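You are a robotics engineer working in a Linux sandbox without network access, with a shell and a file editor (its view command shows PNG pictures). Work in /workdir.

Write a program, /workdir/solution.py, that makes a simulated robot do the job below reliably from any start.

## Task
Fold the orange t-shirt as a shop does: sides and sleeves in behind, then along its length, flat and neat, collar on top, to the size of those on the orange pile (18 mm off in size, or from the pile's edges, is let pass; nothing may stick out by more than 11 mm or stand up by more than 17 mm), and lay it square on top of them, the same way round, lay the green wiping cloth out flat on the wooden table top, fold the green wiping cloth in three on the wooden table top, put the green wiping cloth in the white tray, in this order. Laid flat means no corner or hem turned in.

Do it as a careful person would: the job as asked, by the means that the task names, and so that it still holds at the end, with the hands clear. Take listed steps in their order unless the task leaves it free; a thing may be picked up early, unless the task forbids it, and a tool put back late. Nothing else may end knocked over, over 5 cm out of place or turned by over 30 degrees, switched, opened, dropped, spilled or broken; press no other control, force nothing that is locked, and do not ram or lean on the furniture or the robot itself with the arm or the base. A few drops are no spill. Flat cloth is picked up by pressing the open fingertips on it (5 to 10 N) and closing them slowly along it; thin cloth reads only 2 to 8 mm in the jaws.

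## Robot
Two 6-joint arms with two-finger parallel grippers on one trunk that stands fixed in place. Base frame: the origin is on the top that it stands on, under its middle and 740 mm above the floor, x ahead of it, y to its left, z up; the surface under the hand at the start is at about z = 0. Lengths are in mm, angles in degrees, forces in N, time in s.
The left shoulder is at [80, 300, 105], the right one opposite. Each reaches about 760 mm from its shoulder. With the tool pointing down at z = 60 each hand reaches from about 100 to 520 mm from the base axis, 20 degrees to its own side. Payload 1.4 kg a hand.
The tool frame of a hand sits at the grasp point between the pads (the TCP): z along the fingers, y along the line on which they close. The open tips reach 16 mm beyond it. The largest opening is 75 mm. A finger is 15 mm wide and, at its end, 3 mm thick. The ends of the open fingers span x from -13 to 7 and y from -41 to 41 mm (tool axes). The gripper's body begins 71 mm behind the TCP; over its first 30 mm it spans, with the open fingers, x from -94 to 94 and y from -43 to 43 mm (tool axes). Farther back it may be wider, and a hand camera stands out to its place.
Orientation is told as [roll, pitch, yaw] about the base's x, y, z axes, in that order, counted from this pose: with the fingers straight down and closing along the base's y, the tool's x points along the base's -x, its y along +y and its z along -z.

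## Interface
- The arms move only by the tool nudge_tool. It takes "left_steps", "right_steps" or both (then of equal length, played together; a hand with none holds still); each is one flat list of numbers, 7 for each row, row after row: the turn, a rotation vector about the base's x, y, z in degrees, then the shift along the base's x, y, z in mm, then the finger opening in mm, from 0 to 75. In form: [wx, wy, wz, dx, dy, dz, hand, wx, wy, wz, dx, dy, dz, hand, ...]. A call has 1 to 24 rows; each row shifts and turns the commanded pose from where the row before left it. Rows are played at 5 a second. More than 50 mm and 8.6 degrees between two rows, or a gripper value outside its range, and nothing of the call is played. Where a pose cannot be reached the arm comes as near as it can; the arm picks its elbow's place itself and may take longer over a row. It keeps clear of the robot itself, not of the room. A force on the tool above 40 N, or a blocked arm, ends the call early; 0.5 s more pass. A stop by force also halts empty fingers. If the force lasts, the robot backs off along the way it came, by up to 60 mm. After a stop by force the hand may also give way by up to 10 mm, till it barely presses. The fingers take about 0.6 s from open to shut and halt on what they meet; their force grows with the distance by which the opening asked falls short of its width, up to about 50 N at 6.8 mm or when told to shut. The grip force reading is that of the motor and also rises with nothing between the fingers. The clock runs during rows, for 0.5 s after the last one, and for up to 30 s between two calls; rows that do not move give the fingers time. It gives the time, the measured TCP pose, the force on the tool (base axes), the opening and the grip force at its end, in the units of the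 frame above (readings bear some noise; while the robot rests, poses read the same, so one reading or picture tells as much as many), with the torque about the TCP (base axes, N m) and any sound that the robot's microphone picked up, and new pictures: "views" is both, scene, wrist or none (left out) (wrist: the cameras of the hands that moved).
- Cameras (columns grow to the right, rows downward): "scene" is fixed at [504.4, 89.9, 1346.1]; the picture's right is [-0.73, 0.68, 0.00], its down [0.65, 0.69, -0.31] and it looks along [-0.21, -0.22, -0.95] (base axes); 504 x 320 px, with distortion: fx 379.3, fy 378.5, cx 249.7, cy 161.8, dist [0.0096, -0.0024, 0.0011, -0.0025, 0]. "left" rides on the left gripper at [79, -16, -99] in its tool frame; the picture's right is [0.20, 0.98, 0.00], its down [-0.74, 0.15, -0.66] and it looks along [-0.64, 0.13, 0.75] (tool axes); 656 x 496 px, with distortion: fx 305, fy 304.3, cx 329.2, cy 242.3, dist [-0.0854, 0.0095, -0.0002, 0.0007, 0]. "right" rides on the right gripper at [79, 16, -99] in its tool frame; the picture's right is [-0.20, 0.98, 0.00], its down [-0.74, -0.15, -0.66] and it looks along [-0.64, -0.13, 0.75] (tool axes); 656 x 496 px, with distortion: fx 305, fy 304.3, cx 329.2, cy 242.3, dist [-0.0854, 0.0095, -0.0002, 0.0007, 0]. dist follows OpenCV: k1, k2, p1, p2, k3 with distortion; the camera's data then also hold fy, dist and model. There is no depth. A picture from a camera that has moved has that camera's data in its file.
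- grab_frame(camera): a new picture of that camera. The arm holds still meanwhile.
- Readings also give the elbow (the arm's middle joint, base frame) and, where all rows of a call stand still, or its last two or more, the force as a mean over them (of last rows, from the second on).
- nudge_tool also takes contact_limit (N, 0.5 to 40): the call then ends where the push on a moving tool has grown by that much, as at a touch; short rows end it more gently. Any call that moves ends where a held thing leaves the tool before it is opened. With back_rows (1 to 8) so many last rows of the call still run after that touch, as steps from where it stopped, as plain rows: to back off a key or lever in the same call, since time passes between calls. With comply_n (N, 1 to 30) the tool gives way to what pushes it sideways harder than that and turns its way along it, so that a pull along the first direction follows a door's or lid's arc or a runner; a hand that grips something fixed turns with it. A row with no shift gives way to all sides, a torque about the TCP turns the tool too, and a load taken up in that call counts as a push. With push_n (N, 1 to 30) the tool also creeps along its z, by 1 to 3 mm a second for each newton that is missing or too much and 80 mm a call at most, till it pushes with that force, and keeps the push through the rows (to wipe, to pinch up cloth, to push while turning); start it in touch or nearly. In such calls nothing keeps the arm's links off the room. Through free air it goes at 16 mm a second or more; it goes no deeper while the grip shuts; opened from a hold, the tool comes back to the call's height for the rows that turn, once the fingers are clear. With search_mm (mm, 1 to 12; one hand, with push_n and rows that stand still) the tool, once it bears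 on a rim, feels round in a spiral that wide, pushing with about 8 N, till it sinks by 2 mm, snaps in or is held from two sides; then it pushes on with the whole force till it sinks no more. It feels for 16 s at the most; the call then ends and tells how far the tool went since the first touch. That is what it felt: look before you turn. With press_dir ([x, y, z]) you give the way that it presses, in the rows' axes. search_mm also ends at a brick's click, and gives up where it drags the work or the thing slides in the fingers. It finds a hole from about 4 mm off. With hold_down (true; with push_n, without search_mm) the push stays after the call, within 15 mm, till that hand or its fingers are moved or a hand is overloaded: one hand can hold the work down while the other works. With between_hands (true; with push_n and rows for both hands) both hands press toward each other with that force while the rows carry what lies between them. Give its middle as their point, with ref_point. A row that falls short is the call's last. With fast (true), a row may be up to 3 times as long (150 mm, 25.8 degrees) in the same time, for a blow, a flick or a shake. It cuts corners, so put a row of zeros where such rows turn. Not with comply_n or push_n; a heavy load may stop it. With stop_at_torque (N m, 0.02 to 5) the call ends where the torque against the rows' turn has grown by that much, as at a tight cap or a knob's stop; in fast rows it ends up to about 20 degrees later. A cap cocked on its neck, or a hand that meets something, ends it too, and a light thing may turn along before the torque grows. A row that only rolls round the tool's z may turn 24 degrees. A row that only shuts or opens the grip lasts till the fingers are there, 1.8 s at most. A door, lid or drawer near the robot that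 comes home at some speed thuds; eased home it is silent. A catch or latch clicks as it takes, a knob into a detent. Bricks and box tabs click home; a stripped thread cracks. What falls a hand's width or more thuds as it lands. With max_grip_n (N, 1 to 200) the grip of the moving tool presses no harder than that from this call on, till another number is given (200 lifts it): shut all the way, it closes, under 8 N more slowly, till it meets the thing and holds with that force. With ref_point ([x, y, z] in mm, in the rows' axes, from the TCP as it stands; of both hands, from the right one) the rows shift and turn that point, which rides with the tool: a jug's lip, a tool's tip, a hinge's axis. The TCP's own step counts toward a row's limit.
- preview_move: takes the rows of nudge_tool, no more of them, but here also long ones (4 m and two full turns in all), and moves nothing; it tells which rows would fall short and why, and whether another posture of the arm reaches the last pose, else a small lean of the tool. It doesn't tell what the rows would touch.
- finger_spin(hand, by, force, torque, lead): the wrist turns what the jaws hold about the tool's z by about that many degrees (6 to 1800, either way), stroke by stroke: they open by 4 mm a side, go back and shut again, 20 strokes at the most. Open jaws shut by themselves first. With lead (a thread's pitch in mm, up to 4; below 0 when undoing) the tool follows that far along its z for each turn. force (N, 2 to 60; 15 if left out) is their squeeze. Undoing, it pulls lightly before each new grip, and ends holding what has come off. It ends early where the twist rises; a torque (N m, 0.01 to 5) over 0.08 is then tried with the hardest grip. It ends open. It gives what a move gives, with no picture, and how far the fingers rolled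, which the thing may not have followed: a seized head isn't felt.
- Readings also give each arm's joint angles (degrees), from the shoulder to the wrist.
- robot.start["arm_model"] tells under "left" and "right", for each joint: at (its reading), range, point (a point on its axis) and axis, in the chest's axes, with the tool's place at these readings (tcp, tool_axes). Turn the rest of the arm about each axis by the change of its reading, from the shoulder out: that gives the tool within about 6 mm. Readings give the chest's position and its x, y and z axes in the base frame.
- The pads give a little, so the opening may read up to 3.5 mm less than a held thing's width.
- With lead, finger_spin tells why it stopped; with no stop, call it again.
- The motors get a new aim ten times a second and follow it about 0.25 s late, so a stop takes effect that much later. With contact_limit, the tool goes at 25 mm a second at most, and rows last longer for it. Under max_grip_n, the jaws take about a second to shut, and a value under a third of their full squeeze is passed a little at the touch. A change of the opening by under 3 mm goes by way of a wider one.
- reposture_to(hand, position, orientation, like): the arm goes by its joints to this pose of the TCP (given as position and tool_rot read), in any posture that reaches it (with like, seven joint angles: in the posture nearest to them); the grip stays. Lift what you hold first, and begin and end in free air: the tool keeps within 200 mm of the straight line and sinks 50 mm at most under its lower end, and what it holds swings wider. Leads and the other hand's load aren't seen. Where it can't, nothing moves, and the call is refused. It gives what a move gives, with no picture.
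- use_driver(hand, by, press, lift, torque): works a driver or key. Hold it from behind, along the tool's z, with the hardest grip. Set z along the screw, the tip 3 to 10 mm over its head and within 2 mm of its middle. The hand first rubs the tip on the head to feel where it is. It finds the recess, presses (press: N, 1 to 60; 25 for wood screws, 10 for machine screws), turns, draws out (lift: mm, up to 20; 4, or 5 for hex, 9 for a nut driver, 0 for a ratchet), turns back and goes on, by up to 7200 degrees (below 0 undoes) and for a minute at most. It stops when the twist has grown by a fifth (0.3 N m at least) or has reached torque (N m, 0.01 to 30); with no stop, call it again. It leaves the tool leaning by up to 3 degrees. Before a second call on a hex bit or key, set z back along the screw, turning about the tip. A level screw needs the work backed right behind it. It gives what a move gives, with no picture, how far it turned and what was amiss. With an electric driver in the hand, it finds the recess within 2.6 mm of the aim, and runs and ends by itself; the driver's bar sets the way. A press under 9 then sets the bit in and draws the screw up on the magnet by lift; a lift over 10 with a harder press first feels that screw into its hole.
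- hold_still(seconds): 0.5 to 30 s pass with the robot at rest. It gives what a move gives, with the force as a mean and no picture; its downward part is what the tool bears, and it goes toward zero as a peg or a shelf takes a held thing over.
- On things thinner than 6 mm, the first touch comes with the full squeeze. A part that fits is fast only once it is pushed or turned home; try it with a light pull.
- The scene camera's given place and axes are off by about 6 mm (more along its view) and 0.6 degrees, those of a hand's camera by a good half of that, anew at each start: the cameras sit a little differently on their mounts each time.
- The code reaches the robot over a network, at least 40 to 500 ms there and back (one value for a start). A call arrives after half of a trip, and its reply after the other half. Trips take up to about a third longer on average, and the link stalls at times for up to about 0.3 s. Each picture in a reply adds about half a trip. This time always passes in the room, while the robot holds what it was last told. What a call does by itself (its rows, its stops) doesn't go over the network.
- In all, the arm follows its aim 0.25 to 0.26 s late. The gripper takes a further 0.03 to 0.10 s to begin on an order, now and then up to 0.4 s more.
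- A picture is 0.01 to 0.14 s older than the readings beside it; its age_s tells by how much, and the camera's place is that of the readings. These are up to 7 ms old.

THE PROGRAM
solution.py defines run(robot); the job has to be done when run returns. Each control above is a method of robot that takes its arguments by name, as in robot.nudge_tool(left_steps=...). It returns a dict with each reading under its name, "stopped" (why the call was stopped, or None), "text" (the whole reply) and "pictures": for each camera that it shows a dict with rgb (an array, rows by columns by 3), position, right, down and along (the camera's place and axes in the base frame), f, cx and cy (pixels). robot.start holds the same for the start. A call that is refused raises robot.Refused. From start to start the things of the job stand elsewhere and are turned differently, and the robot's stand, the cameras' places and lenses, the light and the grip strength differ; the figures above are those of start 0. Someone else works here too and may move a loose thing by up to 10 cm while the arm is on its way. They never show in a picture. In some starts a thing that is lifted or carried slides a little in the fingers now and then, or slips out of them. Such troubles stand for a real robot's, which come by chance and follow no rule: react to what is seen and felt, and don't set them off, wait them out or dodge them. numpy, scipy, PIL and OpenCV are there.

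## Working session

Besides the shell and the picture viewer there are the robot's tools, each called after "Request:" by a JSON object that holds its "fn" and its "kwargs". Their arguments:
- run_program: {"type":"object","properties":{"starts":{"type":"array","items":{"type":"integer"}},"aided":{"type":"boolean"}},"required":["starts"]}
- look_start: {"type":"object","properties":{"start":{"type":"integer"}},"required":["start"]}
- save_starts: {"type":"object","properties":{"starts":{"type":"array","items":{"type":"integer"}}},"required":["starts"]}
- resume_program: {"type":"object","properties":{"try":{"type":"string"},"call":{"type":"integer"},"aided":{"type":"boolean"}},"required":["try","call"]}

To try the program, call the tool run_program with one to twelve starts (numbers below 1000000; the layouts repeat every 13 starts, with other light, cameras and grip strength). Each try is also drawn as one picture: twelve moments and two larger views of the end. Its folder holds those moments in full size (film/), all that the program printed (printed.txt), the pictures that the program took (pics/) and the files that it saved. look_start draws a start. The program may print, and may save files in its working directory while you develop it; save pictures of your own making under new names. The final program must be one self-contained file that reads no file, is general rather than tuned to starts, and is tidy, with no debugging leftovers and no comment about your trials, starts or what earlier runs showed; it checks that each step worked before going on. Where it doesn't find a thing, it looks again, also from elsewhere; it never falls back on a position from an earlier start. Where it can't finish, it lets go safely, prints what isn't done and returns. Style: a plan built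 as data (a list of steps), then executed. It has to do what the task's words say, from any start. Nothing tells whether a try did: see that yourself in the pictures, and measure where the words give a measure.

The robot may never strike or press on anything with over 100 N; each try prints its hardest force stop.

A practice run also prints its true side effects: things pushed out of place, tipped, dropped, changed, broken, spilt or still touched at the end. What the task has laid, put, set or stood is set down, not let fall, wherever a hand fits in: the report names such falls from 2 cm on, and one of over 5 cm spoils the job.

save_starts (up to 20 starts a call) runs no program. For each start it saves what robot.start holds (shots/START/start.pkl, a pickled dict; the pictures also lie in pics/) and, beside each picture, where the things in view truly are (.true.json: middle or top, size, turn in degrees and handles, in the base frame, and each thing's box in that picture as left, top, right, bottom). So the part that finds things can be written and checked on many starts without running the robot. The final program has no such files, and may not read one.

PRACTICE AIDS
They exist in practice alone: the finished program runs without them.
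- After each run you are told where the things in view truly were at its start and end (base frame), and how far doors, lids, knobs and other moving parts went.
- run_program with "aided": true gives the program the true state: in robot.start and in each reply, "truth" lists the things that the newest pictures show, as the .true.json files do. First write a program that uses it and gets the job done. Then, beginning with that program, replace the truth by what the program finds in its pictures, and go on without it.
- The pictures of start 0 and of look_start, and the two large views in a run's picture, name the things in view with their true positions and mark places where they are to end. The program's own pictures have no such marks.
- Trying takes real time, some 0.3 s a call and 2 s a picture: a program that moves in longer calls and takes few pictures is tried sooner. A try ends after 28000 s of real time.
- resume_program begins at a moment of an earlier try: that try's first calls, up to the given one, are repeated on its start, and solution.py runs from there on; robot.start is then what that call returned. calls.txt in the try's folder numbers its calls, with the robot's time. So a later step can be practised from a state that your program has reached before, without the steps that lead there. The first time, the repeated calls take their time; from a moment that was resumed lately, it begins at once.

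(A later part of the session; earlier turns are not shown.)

View /workdir/v/a.png

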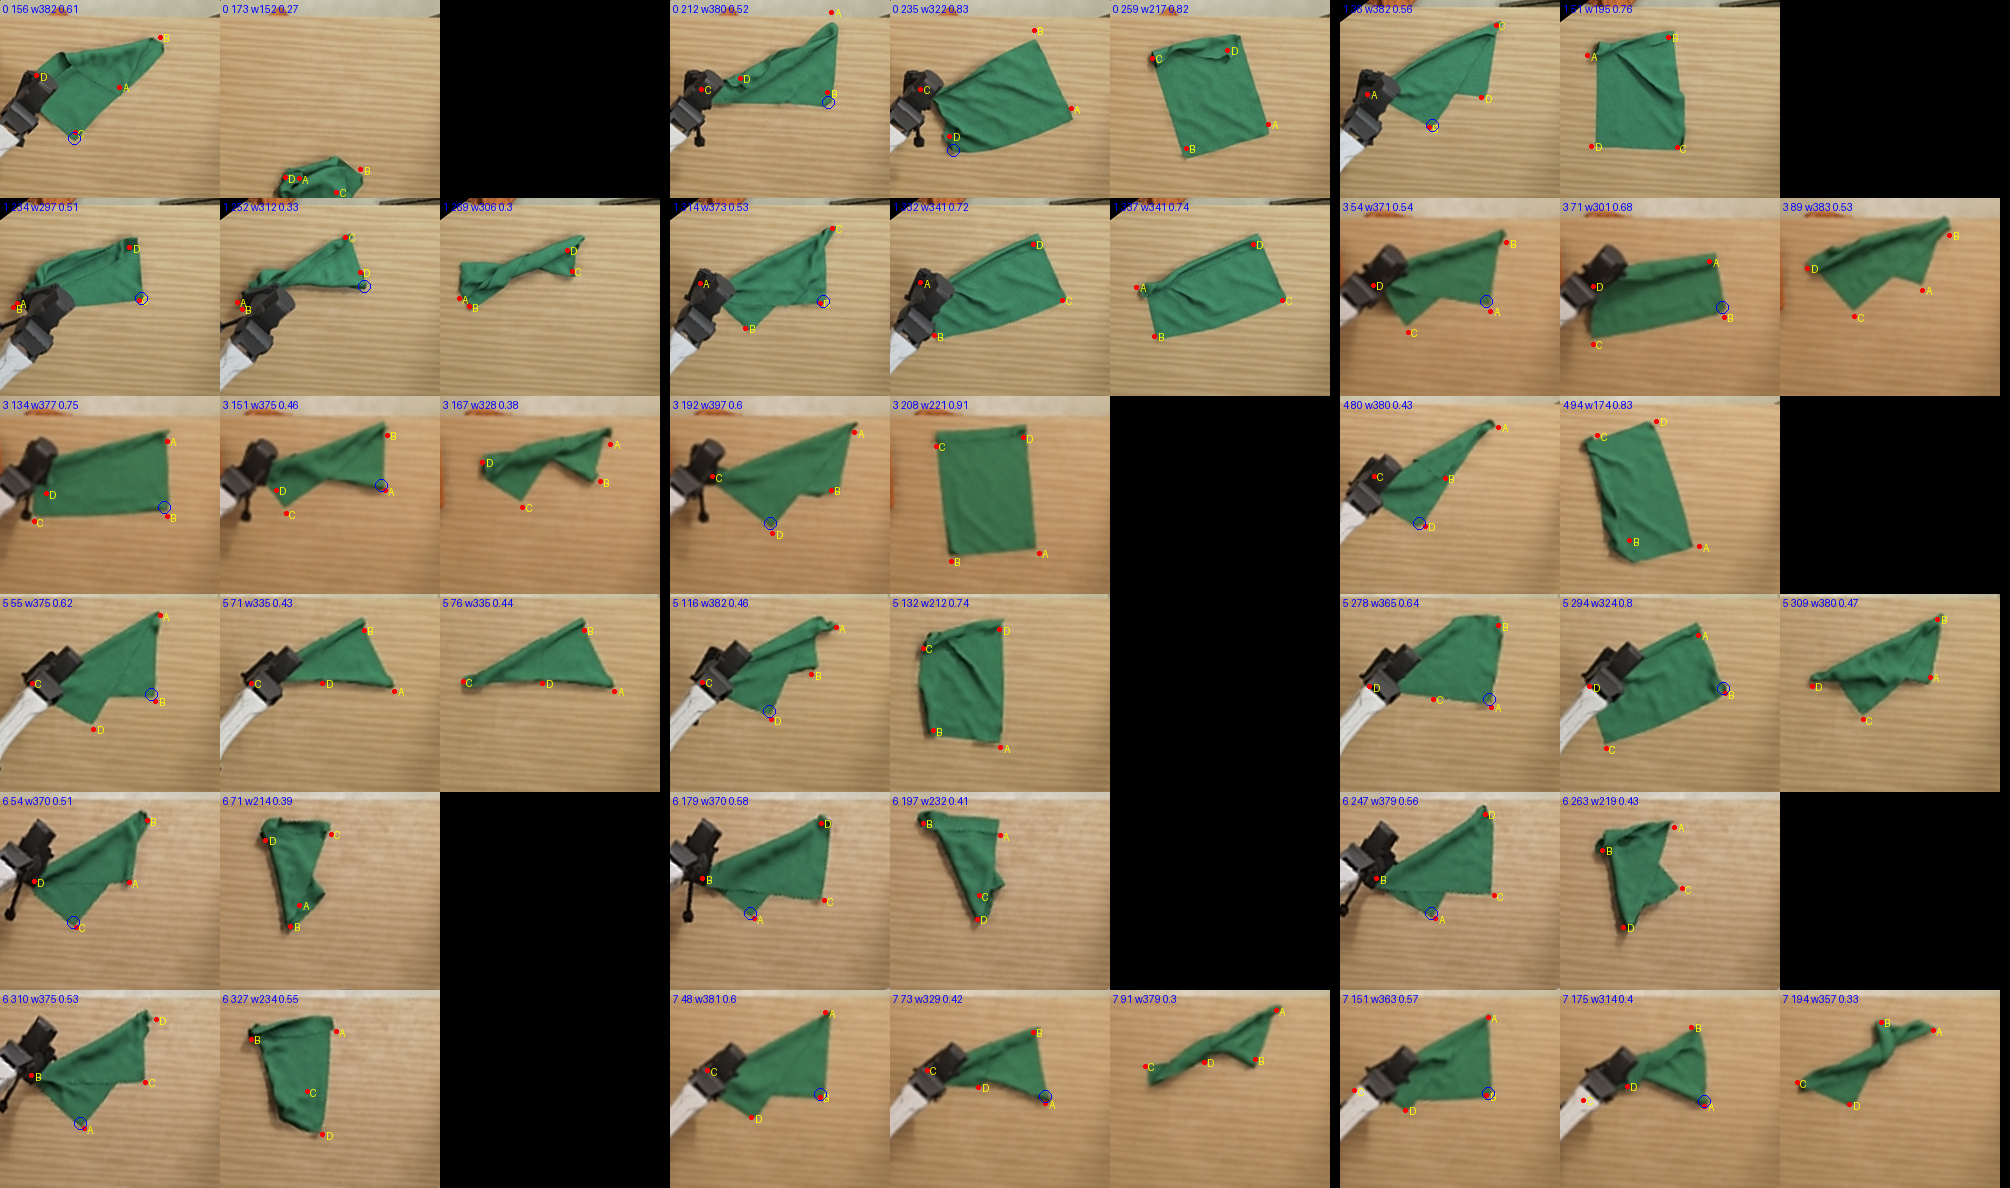

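```bash
cd /workdir; cat /tmp/land.py; cat src/e_hand.py
```

```text
import sys; sys.path.insert(0,'/tmp')
import pickle,numpy as np,cv2,re
from PIL import Image
from pk import pics
for f in 'a_kin b_cam c_rig d_see e_hand'.split(): exec(open(f'/workdir/src/{f}.py').read())
np.set_printoptions(precision=1,suppress=True,linewidth=200)
def load(run,s):
    class R: start=pickle.load(open(f'/workdir/shots/{s}/start.pkl','rb'))
    rig=Rig(R); d,L,P=pics(run,s)
    def get(n):
        e,f=P[n]; cam=e['kw']['camera']; rig.reply=[x for x in L if x['n']<n and 'left_position' in x][-1]
        return Picture(dict(e['pictures'][cam],rgb=np.array(Image.open(f).convert('RGB')))),cam,(rig.read(cam) if cam in SIDES else None)
    return rig,d,L,P,get
if __name__=='__main__':
    ok=0
    for n in range(0):
        class R: start=pickle.load(open(f'/workdir/shots/{n}/start.pkl','rb'))
        rig=Rig(R); r=[Picture(R.start['pictures'][s]).mount_error(rig.read(s)) for s in SIDES]
        print(n,*[None if v is None else v for v in r],end=' | ')
    for s in (3,6,2):
        rig,d,L,P,get=load('020',s); M={'left':[],'right':[]}; N={'left':0,'right':0}
        for n in P:
            if P[n][0]['kw']['camera'] in SIDES and get(n)[2].opening>20:
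                p,cam,h=get(n); m=p.mount_error(h); N[cam]+=1
                if m is not None: M[cam].append(m)
        print(); print(s,{c:(len(M[c]),N[c],np.median(M[c],0),np.std(M[c],0)) for c in SIDES})


# ---------------------------------------------------------------- handling

HOVER = 42.0
HELD = 0.6
HANDED = {"left": 1, "right": -1}
FREE_TABLE = np.array([380.0, -230.0])
G = {}  #dev


class Setback(Exception):
    """A step did not work out; it may be tried again."""


def check(condition, otherwise):
    if not condition:
        raise Setback(otherwise)


def ease(t):
    return (1 - math.cos(math.pi * t)) / 2


def seek(rig, finder, what, parking=PARKED):
    """What `finder` makes of the first view in which it finds the thing."""
    for picture in rig.views(parking):
        found = finder(picture)
        if found is not None:
            return found
        log("not found", what)  #dev
    raise Setback(what + " is not in sight")


def edge_near(points, xy, normal):
    """The point next to xy on the edge that faces `normal`; None if the points show no edge there."""
    frame = Frame(xy, normal)
    local = frame.local(points)
    near = local[(np.abs(local[:, 1]) < 14) & (np.abs(local[:, 0]) < 30), 0]
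    return frame.place(np.median(near), 0) if len(near) >= 5 else None


class Touch(NamedTuple):
    """How to pinch a kind of cloth.

    The outer finger starts `outside` the edge. The hand rolls, by up to `scoop` degrees, so that the inner finger is `thickness`
    above the outer one. It presses down with `force`, and inward with `lead` against the outer finger's friction. A good hold
    reads `least` or more.
    """

    outside: float
    thickness: float
    scoop: float
    force: float = 6.0
    lead: float = 0.0
    least: float = HELD


class Grip:
    """A pinch: the inner finger rests `bite` inside an edge point, and the outer one comes to it against `normal`."""

    def __init__(self, edge, normal, bite, heading, touch):
        self.edge, self.normal, self.bite, self.heading, self.touch = np.array(edge), normal, bite, heading, touch
        self.planned, self.view, self.within = self.edge, np.zeros(2), 260.0
        self.pose = self.shift = None

    @property
    def span(self):
        return min(self.bite + self.touch.outside, 74)

    @property
    def jaws(self):
        """Where the jaws meet, on the map."""
        return self.edge - self.bite * along(self.normal)

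    def deepen(self):
        self.bite += 4

    def locate(self, sighting, patch):
        """The edge point as a close look shows it, if it does."""
        return edge_near(sighting.cast(patch.level)[0], self.edge, self.normal)


class SideGrip(Grip):
    """A grip on the edge of an oblong that lies on that hand's side; the hand is turned by `skew` from the oblong's heading."""

    def __init__(self, patch, frame, u, side, bite, touch, skew=0.0):
        sign = HANDED[side]
        self.outward = frame.heading + 90 * sign
        super().__init__(frame.place(u, sign * side_of(patch, frame, u, sign)), self.outward + skew, bite, frame.heading + skew, touch)

    def locate(self, sighting, patch):
        return edge_near(sighting.cast(patch.level)[0], self.edge, self.outward)


class CornerGrip(SideGrip):
    """A side grip that lies `back` from the oblong's near end, which is at u; the hand looks at it from nearer that end."""

    def __init__(self, patch, frame, u, side, back, bite, touch, skew=0.0):
        super().__init__(patch, frame, u + max(back, 45), side, bite, touch, skew)
        self.ahead, self.back = frame.axes[0], back
        self.planned = self.edge = self.edge - max(45 - back, 0) * self.ahead
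        self.view, self.within = -max(back - 25, 0) * self.ahead, 160.0

    def locate(self, sighting, patch):
        points = sighting.cast(patch.level)[0]
        edge = edge_near(points, self.edge + 12 * self.ahead, self.outward)
        if edge is None:
            return None
        end = edge_near(points, edge - 24 * along(self.outward) - (self.back + 12) * self.ahead, heading_of(-self.ahead))
        return edge + (-12 if end is None else (end - edge) @ self.ahead + self.back) * self.ahead


class TipGrip(Grip):
    """A grip on a tip that points toward `pointing`: the inner finger rests as near it as leaves `margin` of cloth all round."""

    def __init__(self, patch, xy, pointing, normal, heading, touch, margin):
        super().__init__(xy, normal, 0.0, heading, touch)
        self.tip, self.pointing, self.margin = xy, pointing, margin
        self.edge = self.place_on(patch)

    def deepen(self):
        self.margin += 3

    def place_on(self, patch):
        near = patch.points[np.linalg.norm(patch.points - self.tip + 20 * along(self.pointing), axis=1) < G["radius"]]
        if len(near) < 30:
            return None
        depth = -patch.distance(near)
        near = near[depth >= min(self.margin, depth.max() - 1)]
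        reach = near @ along(self.pointing) - 0.3 * np.abs((near - self.tip) @ along(self.pointing + 90))
        spot, steps = near[reach > reach.max() - 1.5].mean(axis=0), np.arange(12.0, 61)
        self.bite = steps[np.argmax((patch.distance(spot + np.outer(steps, along(self.normal))) > 0) | (steps == 60))]
        return spot + self.bite * along(self.normal)

    def locate(self, sighting, patch):
        seen = sighting.close_up(patch, self.tip)
        return seen and self.place_on(seen)


def sight(rig, side, colour):
    hand = rig.read(side)
    return Sighting(rig.look(side), colour, hand, *rig.offsets.at(side, hand.tip), 0.6 * rig.contact(side, hand.tip), rig.droop(hand))


def learn(rig, side, sighting):
    """Keeps what a sighting tells of the map, unless it fits badly or is so far off that the thing must have moved."""
    expected, doubt = rig.offsets.at(side, sighting.pivot)
    log("reg", side, sighting.pivot, "pred", expected, round(doubt), sighting.error, round(sighting.fit, 2))  #dev
    if sighting.fit > 0.6 and np.linalg.norm(sighting.shift - expected) < 3 * doubt:
        rig.offsets.add(side, sighting.pivot[:2] + sighting.shift, sighting.shift)


def carry(rig, paths, **options):
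    """Moves hands that hold cloth, and makes sure that they still do."""
    stop = rig.move(paths, **options)
    show(rig, "carry", paths)  #dev
    check(stop is None, stop)
    check(all(rig.read(side).opening > HELD for side in paths), "the cloth slipped from the fingers")


def settle(rig, goals, ahead):
    """Corrects the hands for what their readings lag behind the goals, along the direction `ahead`."""
    way = at_height(along(ahead), 0)
    for _ in range(2):
        lag = {side: np.clip((rig.read(side).tip - goal.tip) @ way, -15, 15) for side, goal in goals.items()}
        if max(map(abs, lag.values())) > 2.5:
            rig.move({side: [rig.aim[side].shifted(-lag[side] * way)] for side in goals}, speed=80)
            show(rig, "settled", goals)  #dev


def pinching_tilt(rig, side, grip):
    """The least lean and roll with which a hand reaches a grip, and their margin. For thin cloth it does not roll."""
    arm, xy = rig.arms[side], rig.offsets.to_arm(side, grip.jaws)
    rolls = range(0, 46, 5) if grip.touch.scoop >= 10 else [0]
    best, most = None, -math.inf
    for lean, roll in sorted(((lean, roll) for lean in range(0, 52, 3) for roll in rolls), key=lambda tilt: math.hypot(*tilt)):
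        tool, shut = (rolled(grip, lean, angle) for angle in (roll, max(roll, grip.touch.scoop)))
        room = min(min(margin, 119 - abs(q[5])) for q, margin in (arm.solve(at_height(xy, HOVER + 8), tool), arm.solve(at_height(xy, 5), shut)))
        if room > most:
            room = min(room, rig.headroom(side, Pose(at_height(xy, 0), shut)) - 3)
        if room > most:
            best, most = (lean, roll), room
        if most > 5:
            break
    return best, most


def rolled(grip, lean, roll):
    """The hand's axes for a grip, rolled so that the inner finger rises."""
    return tool_axes(grip.heading, lean, -np.sign(along(grip.heading + 90) @ along(grip.normal)) * roll)


def pinch(rig, patch, grips, sure=True):
    """Takes hold of a cloth with one hand or both; a hand that catches too little tries again, deeper and rolled otherwise."""
    for thicker in (-1.5, 3, -1.5, None):
        close_on(rig, patch, grips, sure)
        grips = {side: grip for side, grip in grips.items() if rig.read(side).opening < (grip.touch.least if thicker else HELD)}
        if not grips:
            return
        log("MISS", list(grips))  #dev
        let_go(rig, {side: grip.normal for side, grip in grips.items()}, 22, 8)
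        for grip in grips.values():
            grip.deepen()
            grip.touch = grip.touch._replace(thickness=grip.touch.thickness + (thicker or 0))
    raise Setback("the fingers shut on nothing")


def close_on(rig, patch, grips, sure):
    """Looks at each grip's place from close by, presses and shuts the fingers there, and leaves that pose in the grip."""
    for side, grip in grips.items():
        grip.shift = rig.offsets.at(side, grip.jaws)[0]
    tilts = {side: pinching_tilt(rig, side, grip)[0] for side, grip in grips.items()}

    def pose(side, share=0.0, height=0.0):
        grip, (lean, least) = grips[side], tilts[side]
        opening = grip.span * (1 - share)
        roll = min(math.degrees(math.asin(np.clip(grip.touch.thickness / max(opening, 1), 0, 1))), grip.touch.scoop)
        tool = rolled(grip, lean, max(roll, least))
        xy = grip.jaws - grip.shift + opening / 2 * np.linalg.norm(tool[:2, 1]) * along(grip.normal)
        return Pose(at_height(xy, rig.contact(side, xy) + height + abs(tool[2, 1]) * opening / 2), tool, opening)

    def pressed(side, share, effort=1.0):
        grip = grips[side]
        lead = -grip.touch.lead * min(4 * share, 1) * along(grip.normal)
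        return rig.pressing(side, pose(side, share).shifted(-lag[side]), effort * grip.touch.force, lead)

    stop = rig.travel({side: pose(side, 0, HOVER).shifted(at_height(grip.view, 0)) for side, grip in grips.items()})
    show(rig, "above", grips)  #dev
    check(stop is None, stop)
    for side, grip in grips.items():
        sighting = sight(rig, side, patch.colour)
        align(patch, [sighting], grip.within)
        if sure:
            learn(rig, side, sighting)
        edge = grip.locate(sighting, patch)
        log("edge", side, type(grip).__name__, grip.edge, edge, "bite", grip.bite, "head", round(grip.heading), "tilt", tilts[side], "normal", round(grip.normal), "fit", round(sighting.fit, 2), sighting.error)  #dev
        check(edge is not None or sighting.fit > 0.6, "the cloth is not where it was seen")
        grip.edge, grip.shift = grip.edge if edge is None else edge, sighting.shift
    rig.move({side: [pose(side, 0, 28), pose(side, 0, 14)] for side in grips})
    lag = {side: np.clip(rig.read(side).tip - rig.aim[side].tip, -12, 12) * [1, 1, 0] for side in grips}
    shares = {side: np.linspace(0, 1, math.ceil(grip.span / 5) + 1)[1:] for side, grip in grips.items()}
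    for _ in range(2):
        stop = rig.move({side: [pressed(side, 0, effort) for effort in (0, 0.15, 0.45, 0.8)] for side in grips})
        show(rig, "press", grips); [wrist(rig, s, "press") for s in grips if SEE]  #dev
        stop = stop or rig.move({side: [pressed(side, share) for share in shares[side]] for side in grips}, speed=400)
        show(rig, "shut", grips); [wrist(rig, s, "shut") for s in grips if SEE]  #dev
        if stop is None:
            break
        rig.move({side: [pose(side, 0, 14).shifted(-lag[side])] for side in grips})
    for side, grip in grips.items():
        grip.pose = pose(side, 1)
    rig.move({side: [grip.pose.shifted(8 * UP)] for side, grip in grips.items()})
    show(rig, "held", grips)  #dev


def let_go(rig, ways, opening=22.0, slide=30.0):
    """Opens each hand, its lower finger staying put, and draws it away: first level toward the heading given, then up."""
    def path(side):
        start, way = rig.aim[side], at_height(along(ways[side]), 0)
        rise = abs(start.tool[2, 1]) * opening / 2
        return [start.shifted(way + rise * UP, opening), start.shifted(slide * way + (rise + 2) * UP, opening),
                start.shifted((slide + 6) * way + 55 * UP, opening)]

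    if rig.move({side: path(side) for side in ways}, grip_speed=60, speed=120):
        rig.move({side: path(side) for side in ways}, grip_speed=60, speed=120)
    show(rig, "free", ways)  #dev


def put_down(rig):
    """Lowers whatever the hands hold to the free part of the table, lets go, and raises the hands."""
    shut = [side for side in SIDES if rig.aim[side].opening < 5]
    holding = [side for side in shut if rig.read(side).opening > HELD]
    if holding:
        middle = np.mean([rig.aim[side].tip for side in shut], axis=0)
        way = FREE_TABLE - middle[:2] if middle[1] > -60 else np.zeros(2)
        if way.any():
            for shift in (0 * way, way):
                rig.move({side: [rig.tilted(side, rig.aim[side].tip[:2] + shift, 340, rig.aim[side].tool)] for side in shut})
        rig.move({side: [rig.tilted(side, rig.aim[side].tip[:2], 20, rig.aim[side].tool)] for side in holding})
        let_go(rig, {side: 90 * HANDED[side] for side in holding})
    low = [side for side in SIDES if rig.aim[side].tip[2] < 120]
    if low:
        rig.move({side: [rig.tilted(side, rig.aim[side].tip[:2], 125, rig.aim[side].tool, 22)] for side in low})


def slide(rig, side, stations, speed):
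    """Presses shut fingertips on a cloth and draws it over the table, through stations of a map point and a heading."""
    spots = [(rig.offsets.to_arm(side, xy), heading) for xy, heading in stations]
    poses = [rig.tilted(side, xy, rig.contact(side, xy), tool_axes(heading), 0) for xy, heading in spots]
    stop = rig.travel({side: poses[0].shifted(55 * UP)})
    stop = stop or rig.move({side: [poses[0]] + [rig.pressing(side, pose, 5.0) for pose in poses] + [poses[-1].shifted(55 * UP)]}, speed=speed)
    show(rig, "slid", [side])  #dev
    check(stop is None, stop)


def held_tool(side, heading, spin=0.0, tilt=0.0):
    """A hand on a side edge, turned about the upright by `spin` and leaning outward by `tilt`."""
    return turn(at_height(along(heading), 0), -HANDED[side] * tilt) @ tool_axes(heading + spin)


def pitched(tool, heading, degrees):
    """The axes with the fingertips swung toward a heading."""
    return turn(at_height(along(heading + 90), 0), -degrees) @ tool


class Berth:
    """Where a folded cloth is to lie: on a block at the height `top`, `aside` from its middle. The grippers keep above `rim`."""

    def __init__(self, block, top, rim, aside):
        self.block, self.top, self.rim, self.aside, self.shifts = block, top, rim, aside, {}

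    def pose(self, rig, side, u, v, z, tool):
        """A pose whose place and axes are given in the block's frame."""
        xy, tool = self.block.frame.place(u + self.aside[0], v + self.aside[1]), turn(UP, self.block.frame.heading) @ tool
        shift = rig.offsets.at(side, xy)[0] + self.shifts.get(side, 0)
        return rig.tilted(side, xy - shift, self.top + z + rig.contact(side, xy), tool, 0)

    def survey(self, rig, u, vs):
        """Each of the hands in `vs` looks at a corner of the block from just above it."""
        high, low = ({side: self.pose(rig, side, u, v, z, tool_axes(0)).shifted(0, 60) for side, v in vs.items()}
                     for z in (90, self.rim - self.top + 18))
        stop = rig.travel(high) or rig.move({side: [pose] for side, pose in low.items()})
        show(rig, "survey")  #dev
        check(stop is None, stop)
        sightings = {side: sight(rig, side, self.block.colour) for side in vs}
        rig.move({side: [pose] for side, pose in high.items()}, speed=400)
        shifts = {}
        for side, sighting in sightings.items():
            align(self.block, [sighting], 160, np.full(3, 1e-3))
            if sighting.fit > 0.5:
                shifts[side] = sighting.shift - rig.offsets.at(side, sighting.pivot)[0]
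            log("block", side, self.block.pose, "gp", rig.offsets.at(side, sighting.pivot)[0], sighting.error, round(sighting.fit, 2), [(t["centre"], t["yaw"]) for t in rig.reply.get("truth", []) if t["name"].startswith(("folded", "white"))])  #dev
        check(shifts, "the place for the cloth is not where it was seen")
        mean = np.mean(list(shifts.values()), axis=0)
        self.shifts = {side: (shifts.get(side, mean) + mean) / 2 for side in SIDES}


def hand_over(rig, grips, frame, length, berth, drag, drop, tools, tension=6.0):
    """Lifts a folded cloth by its near end till it hangs, sets its far end on the berth and draws it out from there.

    `tools` are the axes that the hands take on the way, in the cloth's frame.
    """
    local = {side: frame.local(grip.jaws + grip.planned - grip.edge) + [0, tension * HANDED[side]] for side, grip in grips.items()}
    hang = length / 2 - np.mean([at[0] for at in local.values()])
    log("jaws", local, "hang", round(hang))  #dev

    def lifted(side, share, z):
        start = grips[side].pose
        xy = start.tip[:2] + [0.6 * hang * share ** 2, tension * HANDED[side]] @ frame.axes
        return rig.tilted(side, xy, z, start.toward(Pose(start.tip, turn(UP, frame.heading) @ tools[side], 0), share).tool, 0)

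    def laid(side, ahead, z):
        return berth.pose(rig, side, local[side][0] + ahead, local[side][1], z, tools[side])

    def reached(pose):
        return rig.arms["right"].solve(pose.tip, pose.tool)[1] > 4

    carry(rig, {side: [lifted(side, share, 15 + share * hang) for share in (0.12, 0.3, 0.5, 0.75, 1)]
                + [lifted(side, 1, berth.rim + hang + 25)] for side in grips}, speed=170)
    snap(rig, "hang"); [wrist(rig, s, "hang") for s in grips if SEE]  #dev
    rig.obstacles[berth.block] = berth.rim
    while drag > -20 and not reached(laid("right", hang + drag, hang + 10)):
        drag -= 4
    log("drag", drag)  #dev
    carry(rig, {side: [laid(side, hang + drag - 8, hang + berth.rim - berth.top + 20), laid(side, hang + drag, hang + 10)]
                for side in grips}, speed=170)
    snap(rig, "over", z=berth.top) if SEE else None  #dev
    path = [*np.linspace((hang + min(drag - 18, -4), hang - 14), (40, drop + 20), 7), (14, drop + 5), (0, drop)]
    carry(rig, {side: [laid(side, ahead, z) for ahead, z in path] for side in grips}, speed=130)
    settle(rig, {side: laid(side, 0, drop) for side in grips}, berth.block.frame.heading)
    snap(rig, "laid", z=berth.top); [wrist(rig, s, "laid") for s in grips if SEE]  #dev


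def pat(rig, side, poses, force):
    """Presses the fingertips down at each of the poses in turn."""
    stop = rig.travel({side: poses[0].shifted(50 * UP)})
    path = []
    for pose in poses:
        path += [pose.shifted(36 * UP), pose.shifted(10 * UP)] + [rig.pressing(side, pose, force * share) for share in (0.2, 0.6, 1, 1)]
        path += [pose, pose.shifted(36 * UP)]
    stop = stop or rig.move({side: path + [poses[-1].shifted(60 * UP)]}, speed=300)
    show(rig, "patted", [side])  #dev
    check(stop is None, stop)
```

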